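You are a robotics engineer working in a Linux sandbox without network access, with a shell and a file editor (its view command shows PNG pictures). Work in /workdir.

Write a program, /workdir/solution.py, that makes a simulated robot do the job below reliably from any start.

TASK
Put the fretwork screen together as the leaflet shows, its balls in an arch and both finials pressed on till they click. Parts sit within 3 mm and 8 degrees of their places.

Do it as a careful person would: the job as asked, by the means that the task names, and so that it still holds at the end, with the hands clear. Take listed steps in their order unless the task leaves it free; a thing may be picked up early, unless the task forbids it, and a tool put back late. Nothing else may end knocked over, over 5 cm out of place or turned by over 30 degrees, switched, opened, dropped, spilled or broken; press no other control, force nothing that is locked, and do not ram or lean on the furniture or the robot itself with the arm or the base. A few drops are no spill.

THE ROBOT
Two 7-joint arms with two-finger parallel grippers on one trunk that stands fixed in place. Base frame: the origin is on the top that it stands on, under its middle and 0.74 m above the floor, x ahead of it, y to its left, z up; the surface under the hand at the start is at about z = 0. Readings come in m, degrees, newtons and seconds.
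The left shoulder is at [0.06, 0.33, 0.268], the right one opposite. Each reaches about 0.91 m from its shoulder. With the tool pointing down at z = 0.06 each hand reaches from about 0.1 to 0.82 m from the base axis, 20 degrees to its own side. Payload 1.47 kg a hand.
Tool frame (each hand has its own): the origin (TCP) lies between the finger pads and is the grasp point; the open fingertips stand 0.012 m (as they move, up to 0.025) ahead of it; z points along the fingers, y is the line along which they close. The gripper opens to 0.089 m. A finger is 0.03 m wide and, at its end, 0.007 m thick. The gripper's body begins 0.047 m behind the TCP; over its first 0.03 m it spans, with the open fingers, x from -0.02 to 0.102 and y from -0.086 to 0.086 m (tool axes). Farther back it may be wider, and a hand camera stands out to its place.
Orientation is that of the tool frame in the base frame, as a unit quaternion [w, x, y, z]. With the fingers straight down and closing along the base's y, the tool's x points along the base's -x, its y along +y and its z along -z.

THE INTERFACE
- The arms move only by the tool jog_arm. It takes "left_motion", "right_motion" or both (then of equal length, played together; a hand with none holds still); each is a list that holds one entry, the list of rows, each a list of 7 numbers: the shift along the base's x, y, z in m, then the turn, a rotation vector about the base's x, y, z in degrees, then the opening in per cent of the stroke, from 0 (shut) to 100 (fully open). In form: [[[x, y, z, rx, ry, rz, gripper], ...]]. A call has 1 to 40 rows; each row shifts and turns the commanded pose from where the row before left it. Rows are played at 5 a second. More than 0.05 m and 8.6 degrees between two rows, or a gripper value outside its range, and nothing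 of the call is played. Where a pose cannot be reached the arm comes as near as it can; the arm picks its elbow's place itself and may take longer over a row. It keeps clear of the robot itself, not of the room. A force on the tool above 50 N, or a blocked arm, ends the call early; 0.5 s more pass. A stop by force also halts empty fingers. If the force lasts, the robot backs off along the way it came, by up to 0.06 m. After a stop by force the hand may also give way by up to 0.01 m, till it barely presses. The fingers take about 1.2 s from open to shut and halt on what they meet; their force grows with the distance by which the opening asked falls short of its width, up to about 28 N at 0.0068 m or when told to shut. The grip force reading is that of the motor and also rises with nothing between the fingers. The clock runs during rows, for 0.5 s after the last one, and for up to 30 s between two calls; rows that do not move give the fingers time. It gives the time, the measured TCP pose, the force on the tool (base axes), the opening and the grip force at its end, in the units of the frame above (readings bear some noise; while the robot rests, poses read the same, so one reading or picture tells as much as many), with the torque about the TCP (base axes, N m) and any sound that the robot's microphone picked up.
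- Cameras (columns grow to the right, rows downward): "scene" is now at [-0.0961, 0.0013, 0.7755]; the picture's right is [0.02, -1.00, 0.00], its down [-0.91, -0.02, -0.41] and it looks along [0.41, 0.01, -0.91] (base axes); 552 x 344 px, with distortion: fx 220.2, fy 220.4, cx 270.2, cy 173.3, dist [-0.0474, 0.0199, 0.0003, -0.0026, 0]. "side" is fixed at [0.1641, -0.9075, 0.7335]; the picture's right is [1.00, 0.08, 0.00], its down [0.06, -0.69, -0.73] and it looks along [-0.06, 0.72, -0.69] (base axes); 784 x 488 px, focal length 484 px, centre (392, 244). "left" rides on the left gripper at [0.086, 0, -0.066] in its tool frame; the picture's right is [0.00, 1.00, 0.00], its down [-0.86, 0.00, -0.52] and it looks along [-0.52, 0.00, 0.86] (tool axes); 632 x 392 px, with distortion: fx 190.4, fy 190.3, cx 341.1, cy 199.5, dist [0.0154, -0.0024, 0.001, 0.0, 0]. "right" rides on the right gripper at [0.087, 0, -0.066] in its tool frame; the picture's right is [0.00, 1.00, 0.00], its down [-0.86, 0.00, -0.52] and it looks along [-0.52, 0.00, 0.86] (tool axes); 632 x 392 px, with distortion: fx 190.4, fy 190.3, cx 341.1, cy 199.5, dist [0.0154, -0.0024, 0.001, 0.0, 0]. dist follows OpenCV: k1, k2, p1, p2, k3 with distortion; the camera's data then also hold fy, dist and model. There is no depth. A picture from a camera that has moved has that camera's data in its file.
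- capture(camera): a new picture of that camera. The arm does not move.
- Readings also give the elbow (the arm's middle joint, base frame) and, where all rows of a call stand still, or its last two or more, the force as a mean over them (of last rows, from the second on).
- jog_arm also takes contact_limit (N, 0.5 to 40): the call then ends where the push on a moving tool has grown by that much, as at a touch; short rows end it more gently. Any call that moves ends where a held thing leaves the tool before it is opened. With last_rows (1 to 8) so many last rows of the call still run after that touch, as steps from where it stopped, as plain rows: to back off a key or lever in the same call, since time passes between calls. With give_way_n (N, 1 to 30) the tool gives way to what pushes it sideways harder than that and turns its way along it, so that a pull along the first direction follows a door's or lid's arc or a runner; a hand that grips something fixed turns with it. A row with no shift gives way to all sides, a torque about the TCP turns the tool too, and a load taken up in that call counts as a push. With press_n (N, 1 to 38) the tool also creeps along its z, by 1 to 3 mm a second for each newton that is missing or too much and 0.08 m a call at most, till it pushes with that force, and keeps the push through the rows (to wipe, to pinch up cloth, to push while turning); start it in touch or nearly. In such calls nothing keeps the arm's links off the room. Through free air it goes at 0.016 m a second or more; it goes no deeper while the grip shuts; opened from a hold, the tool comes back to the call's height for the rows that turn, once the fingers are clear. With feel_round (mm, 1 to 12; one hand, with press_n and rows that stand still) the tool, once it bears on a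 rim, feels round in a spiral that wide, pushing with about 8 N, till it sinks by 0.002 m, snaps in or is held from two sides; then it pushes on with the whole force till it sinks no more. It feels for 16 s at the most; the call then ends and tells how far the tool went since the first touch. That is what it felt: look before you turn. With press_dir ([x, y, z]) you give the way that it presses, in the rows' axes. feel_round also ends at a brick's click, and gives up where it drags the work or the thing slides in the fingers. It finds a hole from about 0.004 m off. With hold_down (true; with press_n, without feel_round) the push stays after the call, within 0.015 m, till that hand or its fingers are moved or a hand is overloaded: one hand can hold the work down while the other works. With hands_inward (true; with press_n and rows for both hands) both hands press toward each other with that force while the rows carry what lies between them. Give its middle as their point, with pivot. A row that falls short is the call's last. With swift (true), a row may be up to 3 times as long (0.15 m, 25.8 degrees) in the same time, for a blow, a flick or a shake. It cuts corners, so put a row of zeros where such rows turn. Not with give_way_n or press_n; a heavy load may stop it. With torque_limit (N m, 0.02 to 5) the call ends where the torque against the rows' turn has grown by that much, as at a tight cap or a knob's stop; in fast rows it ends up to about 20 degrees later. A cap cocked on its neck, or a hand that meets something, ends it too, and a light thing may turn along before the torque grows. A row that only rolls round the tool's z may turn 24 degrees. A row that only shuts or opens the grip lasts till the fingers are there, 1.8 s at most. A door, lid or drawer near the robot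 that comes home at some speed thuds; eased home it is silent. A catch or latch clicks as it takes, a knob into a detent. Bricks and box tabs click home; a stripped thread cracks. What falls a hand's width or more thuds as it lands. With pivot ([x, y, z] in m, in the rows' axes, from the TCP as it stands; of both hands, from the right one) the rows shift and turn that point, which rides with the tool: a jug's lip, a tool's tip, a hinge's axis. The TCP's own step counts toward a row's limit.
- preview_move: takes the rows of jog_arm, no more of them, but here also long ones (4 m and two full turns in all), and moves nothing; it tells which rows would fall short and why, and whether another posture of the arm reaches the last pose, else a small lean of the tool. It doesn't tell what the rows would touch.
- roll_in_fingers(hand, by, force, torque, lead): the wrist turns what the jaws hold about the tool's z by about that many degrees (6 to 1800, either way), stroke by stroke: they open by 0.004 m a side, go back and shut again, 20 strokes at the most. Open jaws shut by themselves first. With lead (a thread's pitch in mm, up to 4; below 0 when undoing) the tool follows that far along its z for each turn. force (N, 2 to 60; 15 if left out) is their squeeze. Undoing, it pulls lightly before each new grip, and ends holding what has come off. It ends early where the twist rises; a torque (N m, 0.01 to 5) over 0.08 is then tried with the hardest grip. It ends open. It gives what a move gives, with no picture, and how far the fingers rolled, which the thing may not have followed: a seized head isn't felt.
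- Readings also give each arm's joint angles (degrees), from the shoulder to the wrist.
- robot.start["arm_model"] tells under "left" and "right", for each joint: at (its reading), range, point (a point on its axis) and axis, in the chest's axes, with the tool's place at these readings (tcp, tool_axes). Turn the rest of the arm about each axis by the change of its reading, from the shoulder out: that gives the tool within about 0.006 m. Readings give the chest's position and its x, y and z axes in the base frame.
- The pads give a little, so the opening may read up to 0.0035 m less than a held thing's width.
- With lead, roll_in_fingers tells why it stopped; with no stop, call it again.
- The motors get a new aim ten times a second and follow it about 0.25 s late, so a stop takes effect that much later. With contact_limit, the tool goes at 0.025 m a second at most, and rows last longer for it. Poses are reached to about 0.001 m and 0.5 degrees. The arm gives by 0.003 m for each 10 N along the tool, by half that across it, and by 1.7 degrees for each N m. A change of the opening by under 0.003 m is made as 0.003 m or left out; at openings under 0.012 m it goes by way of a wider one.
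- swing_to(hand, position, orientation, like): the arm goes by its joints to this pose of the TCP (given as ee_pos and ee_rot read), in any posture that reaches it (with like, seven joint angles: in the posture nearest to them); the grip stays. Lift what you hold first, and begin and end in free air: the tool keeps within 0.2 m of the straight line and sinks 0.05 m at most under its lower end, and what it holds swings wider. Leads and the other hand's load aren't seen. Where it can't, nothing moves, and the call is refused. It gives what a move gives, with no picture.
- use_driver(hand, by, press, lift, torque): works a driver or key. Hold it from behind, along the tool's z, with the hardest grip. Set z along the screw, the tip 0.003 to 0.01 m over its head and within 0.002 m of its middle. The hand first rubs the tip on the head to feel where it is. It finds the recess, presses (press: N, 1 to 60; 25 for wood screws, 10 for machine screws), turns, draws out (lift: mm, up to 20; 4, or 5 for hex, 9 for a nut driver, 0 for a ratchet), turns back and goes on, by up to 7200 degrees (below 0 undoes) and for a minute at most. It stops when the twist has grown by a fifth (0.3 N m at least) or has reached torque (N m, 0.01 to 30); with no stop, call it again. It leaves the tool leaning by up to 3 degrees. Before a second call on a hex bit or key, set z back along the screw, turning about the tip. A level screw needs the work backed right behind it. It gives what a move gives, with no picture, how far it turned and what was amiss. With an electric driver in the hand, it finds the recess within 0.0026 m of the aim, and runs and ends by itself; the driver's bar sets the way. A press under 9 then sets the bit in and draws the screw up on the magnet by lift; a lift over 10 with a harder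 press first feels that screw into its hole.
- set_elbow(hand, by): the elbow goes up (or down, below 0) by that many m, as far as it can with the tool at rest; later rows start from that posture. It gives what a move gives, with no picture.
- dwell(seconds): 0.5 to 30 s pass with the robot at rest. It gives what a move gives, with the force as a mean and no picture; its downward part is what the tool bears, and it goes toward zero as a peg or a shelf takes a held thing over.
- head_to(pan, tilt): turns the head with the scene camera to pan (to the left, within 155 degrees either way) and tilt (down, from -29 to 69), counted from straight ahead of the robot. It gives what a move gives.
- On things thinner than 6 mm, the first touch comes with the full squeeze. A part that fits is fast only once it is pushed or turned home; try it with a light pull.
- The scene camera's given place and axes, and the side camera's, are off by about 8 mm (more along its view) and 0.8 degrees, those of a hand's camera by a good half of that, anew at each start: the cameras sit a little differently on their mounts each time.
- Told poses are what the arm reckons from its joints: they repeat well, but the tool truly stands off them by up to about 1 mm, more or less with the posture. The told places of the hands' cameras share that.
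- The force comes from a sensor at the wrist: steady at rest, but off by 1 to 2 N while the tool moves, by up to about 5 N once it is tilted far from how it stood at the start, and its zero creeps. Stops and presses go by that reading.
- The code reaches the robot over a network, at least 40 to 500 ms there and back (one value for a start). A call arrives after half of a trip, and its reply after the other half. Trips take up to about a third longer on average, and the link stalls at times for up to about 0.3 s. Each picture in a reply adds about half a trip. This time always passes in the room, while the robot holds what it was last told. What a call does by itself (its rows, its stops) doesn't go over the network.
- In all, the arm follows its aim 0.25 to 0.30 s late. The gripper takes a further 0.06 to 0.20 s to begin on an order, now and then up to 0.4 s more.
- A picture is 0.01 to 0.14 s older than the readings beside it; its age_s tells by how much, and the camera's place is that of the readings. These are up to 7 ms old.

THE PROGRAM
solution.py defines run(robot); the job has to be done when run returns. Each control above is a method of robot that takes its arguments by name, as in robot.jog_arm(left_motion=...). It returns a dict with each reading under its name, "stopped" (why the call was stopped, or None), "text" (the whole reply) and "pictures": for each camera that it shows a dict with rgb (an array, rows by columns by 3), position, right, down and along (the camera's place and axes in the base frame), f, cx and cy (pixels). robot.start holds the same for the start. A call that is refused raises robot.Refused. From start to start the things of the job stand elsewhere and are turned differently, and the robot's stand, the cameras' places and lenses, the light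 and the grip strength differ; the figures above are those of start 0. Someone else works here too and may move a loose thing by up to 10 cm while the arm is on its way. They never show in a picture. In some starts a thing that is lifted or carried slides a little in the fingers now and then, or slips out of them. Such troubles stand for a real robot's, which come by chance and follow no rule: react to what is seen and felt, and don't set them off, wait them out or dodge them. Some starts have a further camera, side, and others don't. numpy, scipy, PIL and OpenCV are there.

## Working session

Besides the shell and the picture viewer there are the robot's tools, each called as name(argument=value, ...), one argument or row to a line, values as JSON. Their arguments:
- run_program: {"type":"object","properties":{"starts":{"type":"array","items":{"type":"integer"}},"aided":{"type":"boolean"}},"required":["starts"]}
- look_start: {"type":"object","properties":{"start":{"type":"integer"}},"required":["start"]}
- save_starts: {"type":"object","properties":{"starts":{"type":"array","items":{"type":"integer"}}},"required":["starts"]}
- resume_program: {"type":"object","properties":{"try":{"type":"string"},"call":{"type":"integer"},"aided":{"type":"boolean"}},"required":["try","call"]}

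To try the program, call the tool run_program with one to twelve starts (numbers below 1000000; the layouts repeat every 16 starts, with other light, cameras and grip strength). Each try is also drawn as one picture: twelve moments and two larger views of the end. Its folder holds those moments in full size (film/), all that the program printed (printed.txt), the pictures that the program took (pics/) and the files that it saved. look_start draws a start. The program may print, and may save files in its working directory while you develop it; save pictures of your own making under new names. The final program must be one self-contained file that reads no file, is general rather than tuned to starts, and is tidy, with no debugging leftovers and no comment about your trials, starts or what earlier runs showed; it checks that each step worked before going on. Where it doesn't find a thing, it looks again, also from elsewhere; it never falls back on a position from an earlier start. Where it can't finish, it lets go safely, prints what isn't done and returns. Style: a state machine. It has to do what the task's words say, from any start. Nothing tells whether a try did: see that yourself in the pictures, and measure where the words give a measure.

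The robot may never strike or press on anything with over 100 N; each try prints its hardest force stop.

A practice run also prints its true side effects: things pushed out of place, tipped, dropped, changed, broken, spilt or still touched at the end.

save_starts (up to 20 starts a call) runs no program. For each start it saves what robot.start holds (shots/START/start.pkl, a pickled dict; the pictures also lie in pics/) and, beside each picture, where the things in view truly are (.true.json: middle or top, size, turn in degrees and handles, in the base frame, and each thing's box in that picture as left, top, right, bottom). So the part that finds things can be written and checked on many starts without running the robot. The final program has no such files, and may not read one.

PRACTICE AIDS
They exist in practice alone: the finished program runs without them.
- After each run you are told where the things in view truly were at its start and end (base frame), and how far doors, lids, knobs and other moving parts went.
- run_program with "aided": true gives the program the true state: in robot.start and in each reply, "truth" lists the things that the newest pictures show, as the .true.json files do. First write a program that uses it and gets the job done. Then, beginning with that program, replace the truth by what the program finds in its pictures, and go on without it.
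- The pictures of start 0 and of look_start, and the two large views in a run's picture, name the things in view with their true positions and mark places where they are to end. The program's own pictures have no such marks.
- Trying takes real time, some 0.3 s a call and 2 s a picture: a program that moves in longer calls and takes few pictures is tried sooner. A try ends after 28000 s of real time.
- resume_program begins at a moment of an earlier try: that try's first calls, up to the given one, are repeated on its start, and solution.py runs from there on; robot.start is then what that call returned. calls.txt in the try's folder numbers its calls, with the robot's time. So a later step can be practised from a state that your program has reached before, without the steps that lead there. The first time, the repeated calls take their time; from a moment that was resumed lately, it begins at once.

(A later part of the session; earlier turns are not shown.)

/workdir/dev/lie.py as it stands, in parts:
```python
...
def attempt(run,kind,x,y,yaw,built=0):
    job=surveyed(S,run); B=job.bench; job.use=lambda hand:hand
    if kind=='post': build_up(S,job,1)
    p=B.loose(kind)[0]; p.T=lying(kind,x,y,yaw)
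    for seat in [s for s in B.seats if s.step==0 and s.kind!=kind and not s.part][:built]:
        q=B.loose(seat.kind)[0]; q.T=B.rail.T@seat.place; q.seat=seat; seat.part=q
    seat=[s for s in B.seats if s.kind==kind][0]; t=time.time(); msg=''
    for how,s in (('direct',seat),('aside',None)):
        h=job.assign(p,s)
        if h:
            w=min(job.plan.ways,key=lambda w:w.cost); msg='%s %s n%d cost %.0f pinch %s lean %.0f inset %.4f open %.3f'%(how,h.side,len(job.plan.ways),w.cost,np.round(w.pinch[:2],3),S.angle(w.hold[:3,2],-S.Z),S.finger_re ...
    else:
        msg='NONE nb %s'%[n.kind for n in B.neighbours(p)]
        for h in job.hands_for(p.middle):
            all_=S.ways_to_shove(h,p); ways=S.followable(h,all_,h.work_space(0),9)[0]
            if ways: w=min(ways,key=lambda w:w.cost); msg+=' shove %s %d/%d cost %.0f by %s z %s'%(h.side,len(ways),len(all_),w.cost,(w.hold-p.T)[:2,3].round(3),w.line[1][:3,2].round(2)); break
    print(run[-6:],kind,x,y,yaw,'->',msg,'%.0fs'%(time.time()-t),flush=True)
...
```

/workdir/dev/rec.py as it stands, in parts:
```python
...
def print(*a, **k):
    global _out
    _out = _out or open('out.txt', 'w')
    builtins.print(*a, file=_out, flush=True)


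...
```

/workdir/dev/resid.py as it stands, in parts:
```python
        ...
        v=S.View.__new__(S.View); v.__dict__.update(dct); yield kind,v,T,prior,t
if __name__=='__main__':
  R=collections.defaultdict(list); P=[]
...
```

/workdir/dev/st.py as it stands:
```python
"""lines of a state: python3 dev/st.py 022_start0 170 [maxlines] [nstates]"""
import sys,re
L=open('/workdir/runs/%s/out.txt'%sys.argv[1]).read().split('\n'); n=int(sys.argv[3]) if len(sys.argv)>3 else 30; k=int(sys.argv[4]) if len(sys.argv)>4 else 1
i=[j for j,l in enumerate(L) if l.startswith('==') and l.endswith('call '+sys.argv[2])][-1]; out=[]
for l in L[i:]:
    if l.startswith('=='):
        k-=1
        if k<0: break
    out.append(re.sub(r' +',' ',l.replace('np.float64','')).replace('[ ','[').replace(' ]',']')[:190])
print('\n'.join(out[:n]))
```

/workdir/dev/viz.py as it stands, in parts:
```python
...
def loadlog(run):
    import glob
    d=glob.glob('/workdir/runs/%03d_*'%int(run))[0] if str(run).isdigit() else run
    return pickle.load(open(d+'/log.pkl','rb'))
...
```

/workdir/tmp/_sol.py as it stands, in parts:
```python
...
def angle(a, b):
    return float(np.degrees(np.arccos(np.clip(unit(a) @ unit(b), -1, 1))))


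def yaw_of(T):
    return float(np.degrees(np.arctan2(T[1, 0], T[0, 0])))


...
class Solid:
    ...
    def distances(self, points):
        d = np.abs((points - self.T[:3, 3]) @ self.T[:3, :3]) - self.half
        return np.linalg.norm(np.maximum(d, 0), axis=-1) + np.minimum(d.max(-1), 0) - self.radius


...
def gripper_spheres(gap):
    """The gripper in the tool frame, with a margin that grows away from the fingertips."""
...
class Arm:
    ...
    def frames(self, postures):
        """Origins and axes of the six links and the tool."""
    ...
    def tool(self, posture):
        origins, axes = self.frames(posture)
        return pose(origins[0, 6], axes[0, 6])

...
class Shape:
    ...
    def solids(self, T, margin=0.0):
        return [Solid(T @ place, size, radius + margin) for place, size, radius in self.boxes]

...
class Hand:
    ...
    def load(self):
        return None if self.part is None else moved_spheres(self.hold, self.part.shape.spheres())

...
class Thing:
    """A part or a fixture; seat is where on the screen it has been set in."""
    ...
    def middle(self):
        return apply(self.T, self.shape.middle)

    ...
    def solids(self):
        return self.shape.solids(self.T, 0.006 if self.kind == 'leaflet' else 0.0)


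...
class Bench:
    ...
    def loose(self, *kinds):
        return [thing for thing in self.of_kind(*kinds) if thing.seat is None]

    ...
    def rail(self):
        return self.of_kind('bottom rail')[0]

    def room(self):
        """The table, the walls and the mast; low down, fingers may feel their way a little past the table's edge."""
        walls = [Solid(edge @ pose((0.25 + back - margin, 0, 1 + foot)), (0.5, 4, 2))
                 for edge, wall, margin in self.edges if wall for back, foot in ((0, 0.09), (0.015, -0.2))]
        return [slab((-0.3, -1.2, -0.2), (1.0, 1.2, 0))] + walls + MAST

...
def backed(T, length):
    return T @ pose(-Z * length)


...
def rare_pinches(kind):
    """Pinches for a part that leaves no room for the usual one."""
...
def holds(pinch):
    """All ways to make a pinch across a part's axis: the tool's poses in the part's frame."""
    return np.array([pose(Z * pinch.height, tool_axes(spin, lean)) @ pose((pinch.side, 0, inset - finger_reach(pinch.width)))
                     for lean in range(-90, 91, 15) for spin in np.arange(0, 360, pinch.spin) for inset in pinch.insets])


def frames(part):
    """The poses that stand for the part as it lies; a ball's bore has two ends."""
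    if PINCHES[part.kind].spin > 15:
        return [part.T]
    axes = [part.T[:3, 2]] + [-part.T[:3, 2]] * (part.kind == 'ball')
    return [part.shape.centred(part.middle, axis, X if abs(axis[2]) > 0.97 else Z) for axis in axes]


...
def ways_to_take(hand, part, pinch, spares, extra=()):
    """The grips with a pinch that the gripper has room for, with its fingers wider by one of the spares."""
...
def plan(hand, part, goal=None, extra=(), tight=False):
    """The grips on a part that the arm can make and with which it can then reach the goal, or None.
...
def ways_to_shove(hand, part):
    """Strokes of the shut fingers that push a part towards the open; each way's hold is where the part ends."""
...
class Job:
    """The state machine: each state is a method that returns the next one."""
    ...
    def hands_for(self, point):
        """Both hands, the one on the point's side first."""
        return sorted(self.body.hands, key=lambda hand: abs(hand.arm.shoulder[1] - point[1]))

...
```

```bash
cd /workdir/dev; cat data.py | head -60; cat rec.py main.py; cat ../src/10_arm.py
```

```text
from viz import *
import glob
def replay(S,run):
    """-> body, head view, {side:[views]}, truth list"""
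    log=loadlog(run); bench=S.Bench(); b=S.Body(Fake(log),bench); views={'left':[],'right':[],'scene':[]}; truth={}
    for c in ('scene','left','right'): b.view(c,b.robot.start['pictures'][c])
    for n,kw,r in log:
        if n=='note' or isinstance(r,str): continue
        for t in r.get('truth',[]) or []:
            truth[(t['name'],tuple(np.round(t['centre'],2)))]=t
        if n=='start': continue
        if n=='capture':
            c=kw['camera']; pic=unpack(r)['pictures'][c]
            if c=='scene': views[c].append(b.view(c,pic))
            else:
                h=b.hands[c=='right']; b.robot.capture=lambda camera:{'pictures':{camera:pic}}; views[c].append(h.look())
        else: b.readings.update(r)
    return b,views,list(truth.values())
def runs(pat): return sorted(glob.glob('/workdir/runs/'+pat),key=lambda s:int(s.split('start')[-1])%16)
def coarse_rail(S,head):
    rails=[T for _,T in S.plank_poses([head],'red',S.SHAPES['top rail'].high,2)]
    return max(rails,key=lambda T:S.colour_map([head],'pale',S.apply(T,S.lattice((-.1,.1,.01),(-.03,.031,.06),.01))).mean())
def calibrate(S,h,views,rail,n=4):
    shape=S.SHAPES['bottom rail']; vs=views[:n]
    for v in views: v.T=v.told; v.wobble=np.array((3,.3))
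    T=S.plank_poses(vs,'red',shape.high,1,near=rail[:3,3],radius=.032)[0][1]
    f=S.Fit(shape,T,vs,(8,8,.3,.1,.1,3),reach=.012,mount=(5,5,5,.6,.6,.6))
    for v in vs: v.T=v.told@f.mount; v.wobble=np.array((.5,.1))
    g=S.Fit(shape,f.T,vs,(8,8,.3,.1,.1,3),reach=.004,mount=(5,5,5,.6,.6,.6))
    h.correction=f.mount@g.mount
    for v in views: v.T=v.told@h.correction; v.wobble=np.array((.6,.1))
    return g
def prepared(S,run):
    b,views,truth=replay(S,run); rail=coarse_rail(S,views['scene'][0]); fits={}
    for h in b.hands: fits[h.side]=calibrate(S,h,views[h.side],rail)
    return b,views,truth,fits
def rectify(view,o,u,v,ur,vr,res):
    us=np.arange(ur[0],ur[1],res); vs=np.arange(vr[1],vr[0],-res)
    G=np.array(o)+us[None,:,None]*np.array(u)+vs[:,None,None]*np.array(v)
    px,ok=view.project(G)
    return cv2.remap(np.ascontiguousarray(view.rgb[...,::-1]),px[...,0].astype(np.float32),px[...,1].astype(np.float32),cv2.INTER_CUBIC)
def gridded(im,ur,vr,res,grid=0.005):
    im=(255*(im/max(np.percentile(im,99),1)).clip(0,1)**0.7).astype(np.uint8); ov=im.copy()
    for k in range(-100,100):
        t=k*grid; r=int(round((vr[1]-t)/res)); c=int(round((t-ur[0])/res))
        cv2.line(ov,(0,r),(9999,r),(255,0,0),1); cv2.line(ov,(c,0),(c,9999),(255,0,0),1)
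        if k%2==0: cv2.putText(im,'%g'%round(t*1000,1),(0,r),0,.35,(255,255,255))
    return cv2.addWeighted(im,.8,ov,.2,0)
def events(S,run,calls=None):
    """yields dicts for each note('fit',...) with the last view"""
    log=loadlog(run); bench=S.Bench(); b=S.Body(Fake(log),bench); view=None; n=0; truth=[]; early={'left':[],'right':[]}
    for c in ('scene','left','right'): b.view(c,b.robot.start['pictures'][c])
    has=any(x[0]=='note' and x[1][0]=='correction' for x in log) and int(run.split('/')[-1][:3])>20
    for name,kw,r in log[1:]:
        if name=='note':
            if kw[0]=='correction' and has: b.hands[kw[1]=='right'].correction=kw[2]
            if kw[0]=='fit' and (calls is None or n in calls):
                if callable(view): view=view()
                yield dict(tag=kw[1],kind=kw[2],T=kw[3],extra=kw[4:],view=view,call=n,truth=truth,body=b,hand=h)
            continue


# DEV<
import pickle, time, traceback, builtins
_out = None


def print(*a, **k):
    global _out
    _out = _out or open('out.txt', 'w')
    builtins.print(*a, file=_out, flush=True)


class Recorder:
    def __init__(self, robot):
        self.robot, self.start, self.Refused, self.log = robot, robot.start, robot.Refused, []
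        self.log.append(('start', {}, self.pack(robot.start)))

    def pack(self, reply):
        reply = dict(reply)
        if reply.get('pictures'):
            reply['pictures'] = {c: {**p, 'rgb': cv2.imencode('.png', np.asarray(p['rgb']))[1]} for c, p in reply['pictures'].items()}
        return reply

    def __getattr__(self, name):
        def call(**kw):
            try:
                reply = getattr(self.robot, name)(**kw)
            except self.Refused as e:
                self.log.append((name, kw, str(e)))
                raise
            self.log.append((name, kw, self.pack(reply)))
            return reply
        return call

    def note(self, *a):
        self.log.append(('note', a, None))

    def save(self):
        pickle.dump(self.log, open('log.pkl', 'wb'))
# DEV>


def run(robot):
    robot = Recorder(robot)
    job = Job(robot)
    try:
        job.run()
    except Exception:
        builtins.print("CRASH", traceback.format_exc()[-80:])
        print(traceback.format_exc())
    print('end', job.body.readings['clock'])
    robot.save()


# ----------------------------------------------------------------------------- the arms

STROKE = 0.0887
PALM = 0.047
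UPPER_ARM = np.array([0.0525, 0, 0.293])
FOREARM = np.array([-0.0775, 0, 0.3425])
WRIST = np.array([-0.076, 0, 0.247])
HALF_TURN = np.diag([-1.0, -1.0, 1.0])
LINKS = [   # of the right arm, each in its joint's frame; the left arm is its mirror image
    np.vstack([(0, 0, -0.283, 0.08), beads([(0, 0, -0.25), (0, 0, -0.04)], 0.051, 0.03), beads([(0, -0.012, 0), (0, 0.03, 0)], 0.053)]),
    np.vstack([beads([(0, 0.086, 0), (0, 0.086, 0.105), (0, 0, 0.105)], 0.052), beads([(0, 0, 0.14), (0, 0, 0.22)], 0.048)]),
    beads([(0, 0, 0.25), (0.0525, -0.03, 0.293), (0.0525, 0.03, 0.293)], 0.05),
    beads([(0, -0.086, 0), (-0.0775, -0.078, 0.085), (-0.0775, 0, 0.085), (-0.0775, 0, 0.17)], 0.047),
    beads([(0, 0, -0.15), (0, -0.05, -0.07), (0, -0.05, 0), (0, 0.03, 0)], 0.042),
    beads([(-0.035, 0.005, 0), (-0.076, 0, 0), (-0.076, 0, 0.085)], 0.043)]
MAST = [rod((0, 0, -0.1), (0, 0, 0.02), 0.056), rod((0, 0, 0), (0, 0, 0.11), 0.036),
        slab((-0.1, -0.028, 0.09), (0.076, 0.028, 0.135)), rod((0, 0, 0.12), (-0.05, 0, 0.72), 0.03),
        Solid(pose((-0.08, 0, 0.8)), radius=0.11)]


def finger_reach(gap):
    """How far the fingertips stand ahead of the TCP: they swing on links as they close."""
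    return float(np.sqrt(0.055 ** 2 - (0.0355 - (STROKE - gap) / 2) ** 2) - 0.030)


def gripper_spheres(gap):
    """The gripper in the tool frame, with a margin that grows away from the fingertips."""
    tip, spheres = finger_reach(gap), []
    knuckle = [np.interp(gap, (0, 0.036, 0.053, STROKE), v) for v in ((0.044, 0.06, 0.067, 0.078), (-0.042, -0.047, -0.052, -0.067))]
    for s in (-1, 1):
        spheres += [(x, s * (gap / 2 + 0.0035), tip - back, 0.004)
                    for x in (-0.0115, -0.004, 0.004, 0.0115) for back in (0.0035, 0.011, 0.019, 0.028, 0.038)]
        spheres += [(x, s * (gap / 2 + 0.007), tip - back, 0.007) for x in (-0.004, 0.004) for back in (0.017, 0.027, 0.037)]
        spheres += [(0, s * y, z, 0.013) for y, z in np.linspace((gap / 2 + 0.011, tip - 0.047), knuckle, 4)]
        spheres += [(x, s * y, -0.06, 0.016) for x in (-0.012, 0.012) for y in (0.012, 0.037)]
        spheres += [(0, s * 0.026, -0.082, 0.033), (0, s * 0.018, -0.108, 0.041), (0, s * 0.012, -0.14, 0.044),
                    (-0.044, s * 0.016, -0.094, 0.024), (-0.044, s * 0.016, -0.114, 0.024)]
    return np.array(spheres + [(0.092, 0, -0.078, 0.025), (0.068, 0, -0.098, 0.014), (0.05, 0, -0.11, 0.014)])


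def axis_turns(axis, radians):
    c, s = np.cos(radians), np.sin(radians)
    o, i = np.zeros_like(c), np.ones_like(c)
    rows = [c, o, s, o, i, o, -s, o, c] if axis == 'y' else [c, -s, o, s, c, o, o, o, i]
    return np.stack(rows, -1).reshape(np.shape(radians) + (3, 3))


class Arm:
    """Kinematics and shape of one arm.  Postures are rows of seven joint angles."""

    def __init__(self, side, start):
        model = start['arm_model'][side]
        self.shoulder = np.array(start['chest position']) + model['point'][0]
        self.limits = np.array(model['range'], float)
        self.mirror = -1 if side == 'left' else 1
        self.signs = np.array([self.mirror, 1] * 3 + [self.mirror])
        self.links = [spheres * [1, self.mirror, 1, 1] for spheres in LINKS]
        self.link_of = np.concatenate([np.full(len(s), i) for i, s in enumerate(self.links)])

    def frames(self, postures):
        """Origins and axes of the six links and the tool."""
        q = np.radians(np.atleast_2d(postures) * self.signs)
        axes = list(itertools.accumulate((axis_turns('zy'[i % 2], q[:, i]) for i in range(7)), np.matmul))
        shoulder = np.broadcast_to(self.shoulder, (len(q), 3))
        elbow = shoulder + axes[2] @ UPPER_ARM
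        wrist = elbow + axes[3] @ FOREARM
        origins = [shoulder, shoulder, shoulder, elbow, wrist, wrist, wrist + axes[5] @ WRIST]
        return np.stack(origins, 1), np.stack(axes[:6] + [axes[6] @ HALF_TURN], 1)

    def tool(self, posture):
        origins, axes = self.frames(posture)
        return pose(origins[0, 6], axes[0, 6])

    def slack(self, postures):
        return np.minimum(postures - self.limits[:, 0], self.limits[:, 1] - postures).min(-1)

    def droop(self, postures):
        """How far the elbow is below the heights at which a swing ends in the posture asked for."""
        return np.maximum(self.shoulder[2] + 0.22 - self.frames(postures)[0][:, 3, 2], 0)

    def postures(self, T):
        """All postures that reach a pose, in closed form for a grid of last-joint angles."""
        q7 = np.radians(np.arange(-170, 171, 2.5))
        R6 = T[:3, :3] @ HALF_TURN @ axis_turns('z', -q7)
        wrist = T[:3, 3] - self.shoulder - R6 @ WRIST
        upper, fore, found = np.linalg.norm(UPPER_ARM), np.linalg.norm(FOREARM), []
        with np.errstate(invalid='ignore'):
            q4 = (np.arccos(((wrist ** 2).sum(1) - upper ** 2 - fore ** 2) / (2 * upper * fore))
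                  + np.arcsin(UPPER_ARM[0] / upper) - np.arcsin(FOREARM[0] / fore))
            seen6 = np.einsum('nji,nj->ni', R6, wrist)
            spread = np.arccos((axis_turns('y', -q4) @ UPPER_ARM + FOREARM)[:, 2] / np.hypot(seen6[:, 0], seen6[:, 2]))
        for bend, s in itertools.product((1, -1), repeat=2):
            q6 = np.arctan2(-seen6[:, 0], seen6[:, 2]) + bend * spread
            R5 = R6 @ axis_turns('y', -q6)
            seen5 = np.einsum('nji,nj->ni', R5, wrist)
            q5 = np.arctan2(seen5[:, 1], -seen5[:, 0])
            R3 = R5 @ axis_turns('z', -q5) @ axis_turns('y', -q4)
            found.append(np.column_stack([np.arctan2(s * R3[:, 1, 2], s * R3[:, 0, 2]), s * np.arccos(np.clip(R3[:, 2, 2], -1, 1)),
                                          np.arctan2(s * R3[:, 2, 1], -s * R3[:, 2, 0]), q4, q5, q6, q7]))
        q = (np.degrees(np.vstack(found)) * self.signs - self.limits[:, 0]) % 360 + self.limits[:, 0]
        return q[self.slack(q) > 3]

    def follow(self, postures, line):
        """Postures along a line of poses when the joints move as little as they can, as in a jog.

        Returns (starts, poses, 7), with NaN where the line is lost."""
        q, path = np.array(np.atleast_2d(postures), float), []
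        for T in line:
            for _ in range(3):
                origins, axes = self.frames(q)
                pivots = np.stack([axes[:, i, :, 1 if i % 2 else 2] for i in range(7)], 1) * self.signs[:, None]
                J = np.concatenate([np.cross(pivots, origins[:, 6:] - origins), pivots], 2)
                miss = np.hstack([T[:3, 3] - origins[:, 6], 0.5 * np.cross(axes[:, 6], T[:3, :3], axis=-2).sum(-1)])
                step = J @ np.linalg.solve(np.swapaxes(J, 1, 2) @ J + 1e-6 * np.eye(6), miss[..., None])
                q = q + np.degrees(np.clip(step[..., 0], -0.2, 0.2))
            path.append(np.where(np.abs(miss).max(1, keepdims=True) < 1e-3, q, np.nan))
        return np.stack(path, 1)

    def spheres(self, postures, tool):
        origins, axes = self.frames(postures)
        groups = self.links + [tool]
        centres = [origins[:, None, i] + s[:, :3] @ np.swapaxes(axes[:, i], 1, 2) for i, s in enumerate(groups)]
        return np.concatenate(centres, 1), np.concatenate([s[:, 3] for s in groups])

    def own_gap(self, centres, radii):
        """Least gap between links of this arm that can meet."""
        link = np.r_[self.link_of, np.full(len(radii) - len(self.link_of), 6)]
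        clear_of_wrist = np.arange(len(radii)) >= len(self.link_of) - 1
        pairs = ((link == 0, link >= 3), ((link == 1) | (link == 2), link >= 5), (link == 3, clear_of_wrist))
        return np.min([sphere_gap(centres[:, a], radii[a], centres[:, b], radii[b]) for a, b in pairs], 0)


def lazy_route(costs, is_clear, verdicts, tries=60):
    """The cheapest clear way from node 0 to node 1, or None; a leg is checked only where it would be used."""
    for (i, j), clear in verdicts.items():
        costs[i, j] *= clear
    for _ in range(tries):
        reach, before = dijkstra(costs, indices=0, return_predecessors=True)
        if not np.isfinite(reach[1]):
            break
        way = [1]
        while way[0]:
            way.insert(0, before[way[0]])
        for i, j in zip(way, way[1:]):
            if (i, j) not in verdicts:
                verdicts[i, j] = verdicts[j, i] = is_clear(i, j)
            if not verdicts[i, j]:
                costs[i, j] = costs[j, i] = 0
                break
        else:
            return way
    return None


class Space:
    """Where one arm may go, given its tool's shape, the obstacles and the other arm.

    bend: the side to which the wrist has to stay bent, since a swing with a load cannot take it across."""
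    LINK_MARGIN = 0.006
    TRAVEL_MARGIN = 0.012
    WEIGHTS = np.array([1.0, 1.0, 1.0, 1.0, 0.7, 0.7, 0.5])

    def __init__(self, arm, tool, solids, other, bend):
        self.arm, self.tool, self.solids, self.other, self.bend = arm, tool, solids, other, bend
        self.random = np.random.default_rng(0)

    def tool_gaps(self, poses):
        poses = np.asarray(poses)
        centres = self.tool[:, :3] @ np.swapaxes(poses[:, :3, :3], 1, 2) + poses[:, None, :3, 3]
        columns = [rod(self.arm.shoulder * [1, s, 0], self.arm.shoulder * [1, s, 1], 0.049) for s in (-1, 1)]
        return clearance(centres, self.tool[:, 3], self.solids + columns)

    def gaps(self, postures, with_tool=True):
        """Clearance of each posture; that of the tool from the room may be left out."""
        centres, radii = self.arm.spheres(postures, self.tool)
        moving = slice(len(self.arm.links[0]), len(radii) if with_tool else len(self.arm.link_of))
        grown = radii + self.LINK_MARGIN * (np.arange(len(radii)) < len(self.arm.link_of))
        gaps = np.minimum(clearance(centres[:, moving], grown[moving], self.solids), self.arm.own_gap(centres, radii) - self.LINK_MARGIN)
        if self.bend:
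            gaps = np.minimum(gaps, 0.002 * (self.bend * np.atleast_2d(postures)[:, 5] - 22))
        low, high = centres.min((0, 1)) - 0.16, centres.max((0, 1)) + 0.16
        near = self.other[np.all((self.other[:, :3] > low) & (self.other[:, :3] < high), 1)]
        if len(near):
            gaps = np.minimum(gaps, sphere_gap(centres, grown, near[:, :3], near[:, 3]) - self.LINK_MARGIN)
        return gaps

    def effort(self, a, b):
        return np.linalg.norm((a - b) * self.WEIGHTS, axis=-1)

    def line_gap(self, posture, poses, with_tool=True):
        """Clearance of a jog through the poses; below zero too if a joint would run out."""
        path = self.arm.follow(posture, line_through(poses))[0]
        if not np.all(self.arm.slack(path) > 1):
            return -1.0
        return float(self.gaps(path, with_tool).min())

    def postures_for(self, poses, near):
        """Postures for the first pose from which a jog leads through the others, and their costs."""
        line = line_through(poses[::-1], 0.025, 10)
        ends = self.arm.postures(line[0])
        if len(ends):
            gaps = self.gaps(ends, False)
            ends = ends[gaps > 0]
            ends = ends[np.argsort(self.strain(ends, gaps[gaps > 0]) + self.effort(ends, near))[:60:4]]
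        if len(ends):
            paths = self.arm.follow(ends, line)
            paths = paths[np.all(self.arm.slack(paths) > 3, 1)]
            if len(paths):
                flat = paths.reshape(-1, 7)
                gaps = self.gaps(flat, False)
                strain = np.where(gaps > 0, self.strain(flat, gaps), np.inf).reshape(len(paths), -1).max(1)
                costs = strain + self.effort(paths[:, -1], near)
                return [(costs[i], paths[i, -1]) for i in np.argsort(costs) if np.isfinite(costs[i])]
        return []

    def strain(self, postures, gaps):
        """What speaks against a posture, in degrees of joint travel that it is worth to avoid it."""
        if not len(postures):
            return np.zeros(0)
        return (6000 * np.maximum(0.025 - gaps, 0) + 4 * np.maximum(15 - self.arm.slack(postures), 0)
                + 1500 * self.arm.droop(postures) + 4 * np.maximum(45 - postures[:, 3], 0))

    def tool_is_clear(self, poses, ends):
        """Whether the tool has room at each pose; margins shrink towards the ends of its way."""
        need = [gap - 0.001 + 0.15 * np.linalg.norm(poses[:, :3, 3] - T[:3, 3], axis=1) for T, gap in ends]
        return self.tool_gaps(poses) >= np.minimum(np.min(need, 0), self.TRAVEL_MARGIN)

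    def arches(self, here, there):
        """Clear ways for the tool, as poses to pass: straight if it can, then higher and higher."""
        ends = list(zip((here, there), self.tool_gaps([here, there])))
        for lift, bulge in ((None, 0), (0, 0), (0.04, 0), (0.09, 0), (0.15, 0), (0.04, 0.08), (0.15, 0.08), (0.23, 0.04)):
            via = []
            if lift is not None:
                via = [shifted(T, Z * (max(here[2, 3], there[2, 3]) + lift - T[2, 3])) for T in (here, there)]
                via.insert(1, shifted(between(*via, 0.5), X * bulge))
            if self.tool_is_clear(line_through([here, *via, there], 0.012, 6), ends).all():
                yield via + [there]

    def low_way(self, here, there):
        """A way that takes a load round things rather than high over them, or None."""
        ends = list(zip((here, there), self.tool_gaps([here, there])))
        low, high = sorted((here[2, 3], there[2, 3]))
        nodes = np.array([shifted(T, aside + Z * (height - T[2, 3])) for T in (here, there) for height in (low + 0.03, high, high + 0.09)
                          for aside in (0 * X, *(0.07 * ring(12)), *(0.14 * ring(12)))])
        nodes = np.concatenate([[here, there], nodes[self.tool_is_clear(nodes, ends)]])
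        places, rises = nodes[:, :3, 3], nodes[:, 2, 3] - low
        costs = np.linalg.norm(places[:, None] - places, axis=-1) * (1 + 8 * (rises[:, None] + rises)) + 0.05
        way = lazy_route(costs, lambda i, j: self.tool_is_clear(line_through(nodes[[i, j]], 0.012, 6), ends).all(), {}, 400)
        return way and list(nodes[way[1:]])

    def swing_is_clear(self, a, b, ends):
        """Whether the joints can go straight from a to b; margins shrink towards the route's ends."""
        path = np.linspace(a, b, int(np.abs(b - a).sum() / 5) + 3)
        for postures in (path[2::5], path):
            need = np.min([gap - 0.001 + 0.0004 * self.effort(postures, end) for end, gap in ends], 0)
            if np.any(self.gaps(postures) < np.minimum(need, self.TRAVEL_MARGIN)):
                return False
        return True

    def route(self, start, goal):
        """Postures to swing through, found on a roadmap that grows as needed."""
        nodes, verdicts = np.array([start, goal], float), {}
        ends = list(zip(nodes, self.gaps(nodes)))
        for spread in (0, 12, 25, 45, 70):
            if spread:
                more = start + self.random.uniform(0, 1, (80, 1)) * (goal - start) + self.random.normal(0, spread, (80, 7))
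                more = more[(self.arm.slack(more) > 4) & (self.arm.droop(more) == 0)]
                nodes = np.vstack([nodes, more[self.gaps(more) > self.TRAVEL_MARGIN]]) if len(more) else nodes
            way = lazy_route(self.effort(nodes[:, None], nodes[None]) + 25,
                             lambda i, j: self.swing_is_clear(nodes[i], nodes[j], ends), verdicts)
            if way:
                return [q for i, j in zip(way, way[1:]) for q in self.gentle_steps(nodes[i], nodes[j])]
        return None

    def gentle_steps(self, a, b):
        """Split a swing till the tool stays near the straight line and a load turns little, as the controller demands."""
        track, axes = (frames[:, 6] for frames in self.arm.frames(np.linspace(a, b, 12)))
        stray = np.linalg.norm(track - np.linspace(track[0], track[-1], 12), axis=1).max()
        twist = np.linalg.norm(turn_between(axes[:-1], axes[1:]), axis=1).sum() if self.bend else 0
        if stray < 0.14 and twist < 120 and track[:, 2].min() > min(track[0, 2], track[-1, 2]) - 0.035:
            return [b]
        return self.gentle_steps(a, (a + b) / 2) + self.gentle_steps((a + b) / 2, b)
```

```bash
cd /workdir/dev; cat >> state.py <<'EOF'
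def at(S,run,call):
    """job with the bench and readings as at the last 'choose' before this call"""
    log=loadlog('/workdir/runs/'+run)
    class R(Fake):
        def note(s,*a): pass
        def preview_move(s,**k): return {'text':''}
    job=S.Job(R(log)); B=job.bench; n=0; note=None; truth={}
    for name,kw,r in log[1:]:
        if name=='note':
            if kw[0]=='correction': job.body.hands[kw[1]=='right'].correction=kw[2]
            if kw[0]=='bench': note=kw
            continue
        n+=1
        if n>call: break
        if isinstance(r,dict): job.body.readings.update({k:v for k,v in r.items() if k!='pictures'})
    B.things=[]; B.edges=note[2]; B.surveyed=True
    for kind,T,seat in note[1]:
        t=S.Thing(kind,T); B.things.append(t)
        if seat is not None: t.seat=B.seats[seat]; t.seat.part=t; t.seat.home=True
    for h in job.body.hands: h.rail=B.rail.T
    return job
EOF
cat > block.py <<'EOF'
"""python3 block.py RUN CALL x y : why is there no grip"""
from state import *
import sys,collections
S=__import__('build').load()
def why(job,hand,part,pinch,spare=.006):
    B=job.bench; width=pinch.width; tools=S.holds(pinch)
    grips=[(tool,frame@tool) for frame in S.frames(part) for tool in tools]
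    grips=[g for g in grips if g[1][2,2]<-.45]
    named=[('room%d'%i,s) for i,s in enumerate(B.room())]+[(t.kind+('*' if t is part else ''),s) for t in B.things for s in t.solids()]
    rows=[]; tool=S.gripper_spheres(width+spare)
    for hold,T in grips:
        line=np.array([S.backed(T,b) for b in np.linspace(0,S.STANDOFF,5)])
        c=tool[:,:3]@np.swapaxes(line[:,:3,:3],1,2)+line[:,None,:3,3]
        g=sorted((float((s.distances(c)-tool[:,3]).min()),n) for n,s in named)
        rows.append((g[0][0],'lean %.0f'%S.angle(hold[:3,2],-S.Z),T[:3,2].round(2).tolist(),round(S.yaw_of(T)),[(round(a*1000,1),n) for a,n in g[:3]]))
    for r in sorted(rows,key=lambda r:-r[0])[:8]: print('  ',r[1:])
if __name__=='__main__':
    job=at(S,sys.argv[1],int(sys.argv[2])); x,y=map(float,sys.argv[3:5])
    part=min(job.bench.loose(*S.PART_KINDS),key=lambda t:np.linalg.norm(t.middle[:2]-(x,y)))
    print(part.kind,part.middle.round(4),part.T[:3,2].round(2),part.tilt)
    hand=job.hands_for(part.middle)[0]; pinch=S.rare_pinches(part.kind)[0]; why(job,hand,part,pinch); print(len(S.ways_to_take(hand,part,pinch,(.022,.011,.006))))
    print('plan',[bool(S.plan(h,part,tight=t)) for h in job.body.hands for t in (0,1)],'shoves',[len(S.ways_to_shove(h,part)) for h in job.body.hands])
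    print([(t.kind,t.middle.round(3).tolist()) for t in job.bench.things if np.linalg.norm(t.middle-part.middle)<.13])
EOF
python3 block.py 024_start5 557 0.137 -0.551; grep -n "small finial\|review finial" ../runs/024_start5/out.txt | head -8
```

```text
29:   small finial [ 0.1374 -0.5501  0.0125] 95 0.86
33:   small finial [ 0.2707 -0.6702  0.0106] 93 0.79
34:   small finial [0.263  0.3552 0.0458] 6 0.41
35:   small finial [0.3346 0.3424 0.0461] 2 0.39
36:   small finial [0.334  0.1339 0.0459] 4 0.31
37:   small finial [ 0.1069 -0.3115  0.0127] 92 0.3
364:   small finial [ 0.137  -0.5509  0.0121] 97 0.93
365:   small finial [-0.1676 -0.6143  0.0125] 95 0.36Traceback (most recent call last):
  File "/workdir/dev/block.py", line 19, in <module>
    part=min(job.bench.loose(*S.PART_KINDS),key=lambda t:np.linalg.norm(t.middle[:2]-(x,y)))
ValueError: min() iterable argument is empty
```

```bash
cd /workdir/dev; sed -i "s/            if kw\[0\]=='bench': note=kw/            if kw[0]=='bench' and sum(k[0] in S.PART_KINDS for k in kw[1])==15: note=kw/" state.py; python3 block.py 024_start5 557 0.137 -0.551
```

```text
finial [ 0.1374 -0.5501  0.0125] [ 0.25  0.97 -0.08] 94.51721886427346
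   ('lean 90', [0.23, -0.14, -0.96], -104, [(-0.7, 'board'), (0.6, 'room0'), (2.1, 'finial*')])
   ('lean 90', [0.23, -0.14, -0.96], 76, [(-0.7, 'board'), (0.6, 'room0'), (2.1, 'finial*')])
   ('lean 90', [0.35, -0.16, -0.92], 76, [(-1.7, 'room0'), (1.8, 'board'), (2.1, 'finial*')])
   ('lean 90', [0.35, -0.16, -0.92], -104, [(-1.7, 'room0'), (1.8, 'board'), (2.1, 'finial*')])
   ('lean 90', [-0.15, -0.04, -0.99], 76, [(-2.3, 'board'), (2.1, 'finial*'), (3.0, 'room0')])
   ('lean 90', [-0.15, -0.04, -0.99], -104, [(-2.3, 'board'), (2.1, 'finial*'), (3.0, 'room0')])
   ('lean 75', [-0.08, -0.32, -0.94], 76, [(-2.5, 'board'), (2.0, 'finial*'), (2.7, 'room0')])
   ('lean 75', [-0.08, -0.32, -0.94], -104, [(-2.5, 'board'), (2.0, 'finial*'), (2.7, 'room0')])
0
plan [False, False, False, False] shoves [0, 0]
[('board', [0.23, -0.51, 0.006]), ('peg', [0.19, -0.609, 0.017]), ('peg', [0.19, -0.543, 0.017]), ('peg', [0.19, -0.477, 0.017]), ('finial', [0.137, -0.55, 0.012])]
```

```bash
cd /workdir/dev; grep -n "top rail" ../runs/024_start1/out.txt | cut -c1-150 | head -20; python3 st.py 024_start5 267 50 | cut -c1-170; python3 st.py 024_start5 115 30 | cut -c1-170; cat errs.py
```

```text
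24:   top rail 1.28 q0.87 [ 0.274 -0.042]
25:   top rail 0.59 q0.88 [ 0.187 -0.05 ]
41:   take top rail right lean 0 pinch (0.036, 0.009) at [0.    0.    0.018] cost 36 opening 0.058 z [-0.  0. -1.] yaw 86 q [-23. -27.  78. 148.  40. 
42:   sight top rail q0.84 n200 moved [ 0.9 -0.8 -0.1] turned [-0.  0.  0.]
44:   sight top rail q0.71 n394 moved [ 0.2  0.5 -0.1] turned [-0.1  0.  -0. ]
46:   aside top rail [ 0.275 -0.042 -0.   ] -> [0.45 0.04 0.  ]
47:   set top rail cost 8 drop -0.000 tool z [-0.  0. -1.] x [ 0.06  1.   -0.  ] q [ 25.  29.  20. 112. -14.  41. -33.]
48:   hold top rail q0.54  q0.54 n185 gap 0.0361 moved [0.2 0.4 0.2] turned [ 0.  -0.4  0. ]
51:   hold top rail q0.55  q0.55 n184 gap 0.0361 moved [-0.9 -0.2  0.8] turned [ 0.  -0.9 -0.2]
56:   top rail 1.30 q0.81 [0.449 0.04 ]
57:   top rail 0.39 q0.29 [0.462 0.244]
208:   review top rail [0.449 0.04  0.009] q0.87
355:== fetch ('top rail', 0.0) clock 907.5 cpu 95 call 592
356:   take top rail left lean 0 pinch (0.036, 0.009) at [0.    0.    0.018] cost 46 opening 0.058 z [ 0. -0. -1.] yaw -94 q [ 11.  16.  26. 124. -11.
357:   sight top rail q0.31 n198 moved [ 1.6 -2.5 -0. ] turned [-0.   0.  -1.6]
358:Setback: the top rail is no longer where it was
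359:== recover ('top rail', 0.0) clock 913.7 cpu 95 call 598
360:== choose ('top rail', 0.0) clock 915.0 cpu 95 call 599
361:== search ('top rail', 0.0) clock 915.0 cpu 95 call 599
363:   top rail 1.27 q0.79 [0.455 0.038]
== place ('post', 0.155) clock 387.4 cpu 55 call 267
 set post cost 6 drop -0.000 tool z [-0.5 -0. -0.87] x [0.87 0. -0.5] q [43. -9. 9. 128. 25. 81. 44.]
 hold post q0.52 q0.52 n118 gap 0.0281 moved [-0. 0.5 -0.3] turned [0.4 -0.3 -0.3]
 rail q0.79 n47 moved [1.3 -0.9 -0.1] turned [0.05 0.01 0.37]
 stopped: stopped in row 9 (left hand): the force on the tool changed by as much as was asked; the commanded pose now lies on the row's line, as far along as the tool got
 touch: short 0.0152 force [-0.2 0.3 0.]
 eased: short 0.0152 force [0. 1.4 2.9]
 stopped: stopped in row 3 (left hand): the force on the tool changed by as much as was asked; the commanded pose now lies on the row's line, as far along as the tool got
 lowered: short 0.0132 lateral [0.4 -0.3] force [-0.3 0.9 0.6]
 hold post q0.52 q0.52 n118 gap 0.0281 moved [-0. -0.1 -0.2] turned [0.1 -0.1 -0.1]
 miss [0.1 -0. 13.4]
 RIM
 set post cost 3 drop 0.000 tool z [-0.49 -0.01 -0.87] x [0.87 -0. -0.49] q [42. -10. 10. 129. 25. 80. 43.]
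 hold post q0.50 q0.50 n119 gap 0.0281 moved [0.1 0.2 -0.1] turned [0.1 -0.1 -0.1]
 rail q0.73 n46 moved [0.3 -0.7 -0.1] turned [-0.01 -0.01 -0.09]
 stopped: stopped in row 8 (left hand): the force on the tool changed by as much as was asked; the commanded pose now lies on the row's line, as far along as the tool got
 touch: short 0.0154 force [-0.4 0.5 0.4]
 eased: short 0.0154 force [-1.4 0.7 3.]
 stopped: stopped in row 3 (left hand): the force on the tool changed by as much as was asked; the commanded pose now lies on the row's line, as far along as the tool got
 lowered: short 0.0134 lateral [0.7 -0.2] force [-0.8 0.8 0.9]
 hold post q0.50 q0.50 n118 gap 0.0281 moved [0.2 0.1 0.1] turned [-0. 0.8 -0.]
 miss [2.2 0.2 13.3]
 RIM
 set post cost 1 drop 0.000 tool z [-0.5 -0.01 -0.86] x [0.86 -0.01 -0.5] q [41. -9. 10. 129. 26. 81. 42.]
 hold post q0.48 q0.48 n117 gap 0.0281 moved [-0.3 -0. -0.] turned [-0.1 -0.6 0.]
 rail q0.75 n48 moved [1.6 -0.8 -0.1] turned [0.05 0.01 0.34]
 stopped: stopped in row 9 (left hand): the force on the tool changed by as much as was asked; the commanded pose now lies on the row's line, as far along as the tool got
 touch: short 0.0153 force [-0.1 0.9 0.2]
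 eased: short 0.0153 force [0.3 0.8 2.]
 stopped: stopped in row 4 (left hand): the force on the tool changed by as much as was asked; the commanded pose now lies on the row's line, as far along as the tool got
 lowered: short 0.0134 lateral [0.3 -0.6] force [0.8 0.9 0.2]
 hold post q0.55 q0.55 n118 gap 0.0281 moved [0.3 -0. 0.2] turned [0. 1. -0.1]
 miss [2.9 0. 13.]
 RIM
 set post cost 1 drop 0.000 tool z [-0.51 -0.01 -0.86] x [0.86 -0.01 -0.51] q [40. -9. 11. 129. 26. 81. 42.]
 hold post q0.50 q0.50 n118 gap 0.0281 moved [-0.3 -0. -0.2] turned [-0.1 -0.6 0.]
 rail q0.77 n45 moved [0.5 -0.1 -0.1] turned [0.05 -0. 0.44]
 stopped: stopped in row 10 (left hand): the force on the tool changed by as much as was asked; the commanded pose now lies on the row's line, as far along as the tool go
 touch: short 0.0120 force [0.1 -0.1 -0.9]
 eased: short 0.0115 force [0. -0.5 3.9]
 stopped: stopped in row 3 (left hand): the force on the tool changed by as much as was asked; the commanded pose now lies on the row's line, as far along as the tool got
 lowered: short 0.0095 lateral [0.2 -1.7] force [0.6 0. 0.2]
 hold post q0.49 q0.49 n119 gap 0.0281 moved [-0.2 0.1 -0.1] turned [-0.1 0.4 0.]
 miss [0.9 -1.6 9.6]
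 RIM
 set post cost 2 drop 0.000 tool z [-0.51 -0.01 -0.86] x [0.86 -0.01 -0.51] q [39. -9. 12. 128. 25. 81. 42.]
 hold post q0.45 SLID q0.71 n102 gap 0.0281 moved [-5.7 0.2 -7.8] turned [0. 0.6 -0.]
 rail q0.81 n46 moved [1. -1.1 -0.1] turned [0.05 0.01 0.4]
 set post cost 34 drop 0.000 tool z [-0.51 -0.01 -0.86] x [0.86 -0.01 -0.51] q [39. -8. 12. 129. 26. 80. 42.]
 hold post q0.72 q0.72 n101 gap 0.0281 moved [-0.1 -0. 0.1] turned [-0. 0.2 -0.]
== place ('low spindle', -0.1) clock 169.1 cpu 41 call 115
 set low spindle cost 0 drop 0.000 tool z [-0.25 -0.07 -0.97] x [0.93 0.25 -0.26] q [36. 33. 47. 86. -9. 70. 96.]
 hold low spindle q0.65 q0.65 n119 gap 0.0119 moved [-0.4 0.3 0.4] turned [0.1 -1.1 -0.]
 rail q0.92 n182 moved [-0.2 0.5 0.2] turned [-0.04 -0.01 0.1]
 stopped: stopped in row 7 (left hand): the force on the tool changed by as much as was asked; the commanded pose now lies on the row's line, as far along as the tool got
 touch: short 0.0197 force [0.3 0.2 0.3]
 eased: short 0.0194 force [-1. 0.5 4.6]
 lowered: short 0.0174 lateral [-0.8 -1.] force [-1. 0.5 4.6]
 hold low spindle q0.54 q0.54 n122 gap 0.0119 moved [-0.2 0.2 -0.3] turned [0.3 0.5 -0.1]
 miss [-0.2 -1. 17.8]
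 RIM
 set low spindle cost 0 drop 0.000 tool z [-0.24 -0.07 -0.97] x [0.94 0.25 -0.25] q [38. 32. 46. 86. -8. 70. 96.]
 hold low spindle q0.66 q0.66 n118 gap 0.0119 moved [-0.2 -0.1 0.1] turned [-0.1 0.2 0.]
 rail q0.92 n182 moved [-0. 0.1 0.1] turned [-0.06 -0.01 0.14]
 stopped: stopped in row 6 (left hand): the force on the tool changed by as much as was asked; the commanded pose now lies on the row's line, as far along as the tool got
 touch: short 0.0197 force [0.1 -0.2 0.2]
 eased: short 0.0196 force [-0.4 0.4 4.3]
 lowered: short 0.0176 lateral [0.4 -1.2] force [-0.4 0.4 4.3]
 hold low spindle q0.50 q0.50 n118 gap 0.0119 moved [-0.2 0.1 -0.1] turned [0.1 0.2 -0.]
 miss [0.6 -1.7 17.8]
 RIM
 set low spindle cost 0 drop 0.000 tool z [-0.24 -0.07 -0.97] x [0.93 0.25 -0.25] q [38. 31. 44. 86. -7. 69. 95.]
 hold low spindle q0.66 q0.66 n123 gap 0.0119 moved [-0.1 0.1 0.] turned [0. 0.5 -0.]
 rail q0.91 n183 moved [0. 0.4 0.2] turned [-0.04 -0.01 0.09]
 touch: short 0.0009 force [0. 0.4 1.4]
 lowered: short -0.0011 lateral [0.1 -0.1] force [0. 0.4 1.4]
 hold low spindle q0.45 q0.45 n121 gap 0.0119 moved [-0.5 -0. 0.1] turned [-0. -0.8 0.]
 miss [-1.9 -1.3 -1.1]
"""estimate minus truth for noted fits, no pictures needed: python3 dev/errs.py 022_start1 240 270"""
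from viz import *
S=build.load()
def rows(run):
    log=loadlog('/workdir/runs/'+run); n=0; truth=[]; last=dict(log[0][2]); cam=None
    for name,kw,r in log[1:]:
        if name=='note':
            if kw[0]=='fit':
                tag,kind,T=kw[1:4]; m=S.apply(T,S.SHAPES[kind].middle); ts=[t for t in truth if kind in t['name']]
                t=min(ts,key=lambda t:np.linalg.norm(m-t['centre'])) if ts else None
                tool=S.pose(last[cam+'_ee_pos'],S.Rotation.from_quat(np.roll(last[cam+'_ee_rot'],-1)).as_matrix())
                yield dict(call=n,tag=tag,kind=kind,T=T,m=m,t=t,tool=tool,side=cam,extra=kw[4:])
            continue
        n+=1
        if isinstance(r,str): continue
        if name=='capture': truth=r.get('truth',[]); cam=kw['camera']
        else: last.update(r)
if __name__=='__main__':
    for e in rows(sys.argv[1]):
        if int(sys.argv[2])<=e['call']<=int(sys.argv[3]):
            t=e['t']; print(e['call'],e['tag'],e['kind'],e['m'].round(4),'err',t and (1000*(e['m']-t['centre'])).round(1),'tilt %.1f'%S.angle(e['T'][:3,2],S.Z),t and t['tilt'],'yaw %.1f'%S.yaw_of(e['T']),t and t['yaw'])
```

```bash
cd /workdir/dev; python3 errs.py 024_start5 255 335 | cut -c1-150; python3 errs.py 024_start5 115 150 | cut -c1-150; cat ev.py | head -30
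```

```text
256 check post [ 0.189  -0.3063  0.0948] err [-2.  -0.3 -0.2] tilt 0.2 0 yaw 0.1 -180.0
262 sight post [0.3415 0.3067 0.0946] err [-0.5 -0.3 -0.4] tilt 0.3 0 yaw -12.1 -101.0
264 sight post [0.3411 0.3065 0.0944] err [-0.9 -0.5 -0.6] tilt 0.4 0 yaw -11.5 -101.0
272 hold post [0.1888 0.0034 0.1749] err [-1.2 -0.6 12.9] tilt 0.8 1 yaw 0.2 -90.0
272 rail bottom rail [ 0.1903 -0.1517  0.015 ] err [ 0.3 -0.7  2. ] tilt 0.0 0 yaw 90.4 -90.0
280 hold post [0.1895 0.0031 0.1084] err [-1.5 -0.9 13.4] tilt 0.2 0 yaw 0.6 -90.0
286 hold post [0.1896 0.0037 0.1748] err [-1.4 -0.3 12.8] tilt 0.0 0 yaw 0.0 -90.0
286 rail bottom rail [ 0.1894 -0.1514  0.0151] err [-1.6 -0.4  2.1] tilt 0.0 0 yaw 90.0 -90.0
294 hold post [0.1907 0.0034 0.1081] err [-0.3 -0.6 13.1] tilt 0.7 0 yaw 0.1 -90.0
300 hold post [0.1882 0.0037 0.1752] err [-0.8 -1.3 13.2] tilt 0.6 1 yaw 0.1 -90.0
300 rail bottom rail [ 0.1906 -0.1516  0.0151] err [-0.4 -0.6  2.1] tilt 0.0 0 yaw 90.4 -90.0
308 hold post [0.1884 0.0032 0.1079] err [-0.6 -0.8 12.9] tilt 1.0 0 yaw 0.5 -90.0
314 hold post [0.1881 0.0037 0.1746] err [-0.9 -0.3 13.6] tilt 0.9 1 yaw 0.0 -90.0
314 rail bottom rail [ 0.1896 -0.1509  0.0151] err [-0.4  0.1  2.1] tilt 0.0 0 yaw 90.5 -90.0
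322 hold post [0.1911 0.0029 0.1047] err [ 0.1 -1.1 -9.3] tilt 0.4 2 yaw 0.4 -90.0
328 hold post [0.1889 0.0044 0.1844] err [-0.1 -0.6  0.4] tilt 0.7 2 yaw 0.1 -90.0
328 rail bottom rail [ 0.19   -0.1519  0.0151] err [ 0.  -0.9  2.1] tilt 0.0 0 yaw 90.5 -90.0
333 hold post [0.1886 0.004  0.1754] err [-0.4 -1.   0.4] tilt 0.4 1 yaw 0.1 -90.0
333 rail bottom rail [ 0.189  -0.1519  0.0152] err [-1.  -0.9  2.2] tilt 0.0 0 yaw 90.1 -90.0
120 hold low spindle [ 0.1883 -0.2501  0.1645] err [-3.7 -1.1 -1.5] tilt 0.9 0 yaw 14.8 -8.0
120 rail bottom rail [ 0.1889 -0.1502  0.0153] err [-1.1 -0.2  2.3] tilt 0.1 0 yaw 90.2 -90.0
127 hold low spindle [ 0.1885 -0.2513  0.1035] err [-3.5 -1.3 -0.5] tilt 0.3 2 yaw 15.2 -7.0
133 hold low spindle [ 0.1901 -0.2506  0.1659] err [-2.9 -1.6 -1.1] tilt 0.1 1 yaw 14.8 -8.0
133 rail bottom rail [ 0.189  -0.1507  0.0152] err [-1.  -0.7  2.2] tilt 0.1 0 yaw 90.2 -90.0
140 hold low spindle [ 0.1898 -0.2521  0.1035] err [-3.2 -2.1 -0.5] tilt 0.3 2 yaw 15.0 -7.0
146 hold low spindle [ 0.1892 -0.2509  0.1652] err [-3.8 -0.9 -0.8] tilt 0.3 1 yaw 15.1 -7.0
146 rail bottom rail [ 0.1891 -0.1504  0.0154] err [-0.9 -0.4  2.4] tilt 0.1 0 yaw 90.1 -90.0
"""show noted fits: python3 dev/ev.py 022_start2:111:hold ... [size]"""
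from data import *
S=build.load(); ims=[]; size=int(sys.argv[-1]) if sys.argv[-1].isdigit() else 450; want={}
for a in sys.argv[1:]:
    if ':' in a: r,c,t=a.split(':'); want.setdefault(r,[]).append((int(c),t))
for r,w in want.items():
    for e in events(S,'/workdir/runs/'+r,{c for c,_ in w}):
        if (e['call'],e['tag']) in w: ims.append(show_event(S,e,size,25))
cv2.imwrite('/workdir/tmp/o.png',mont(ims,min(len(ims),4)))
```

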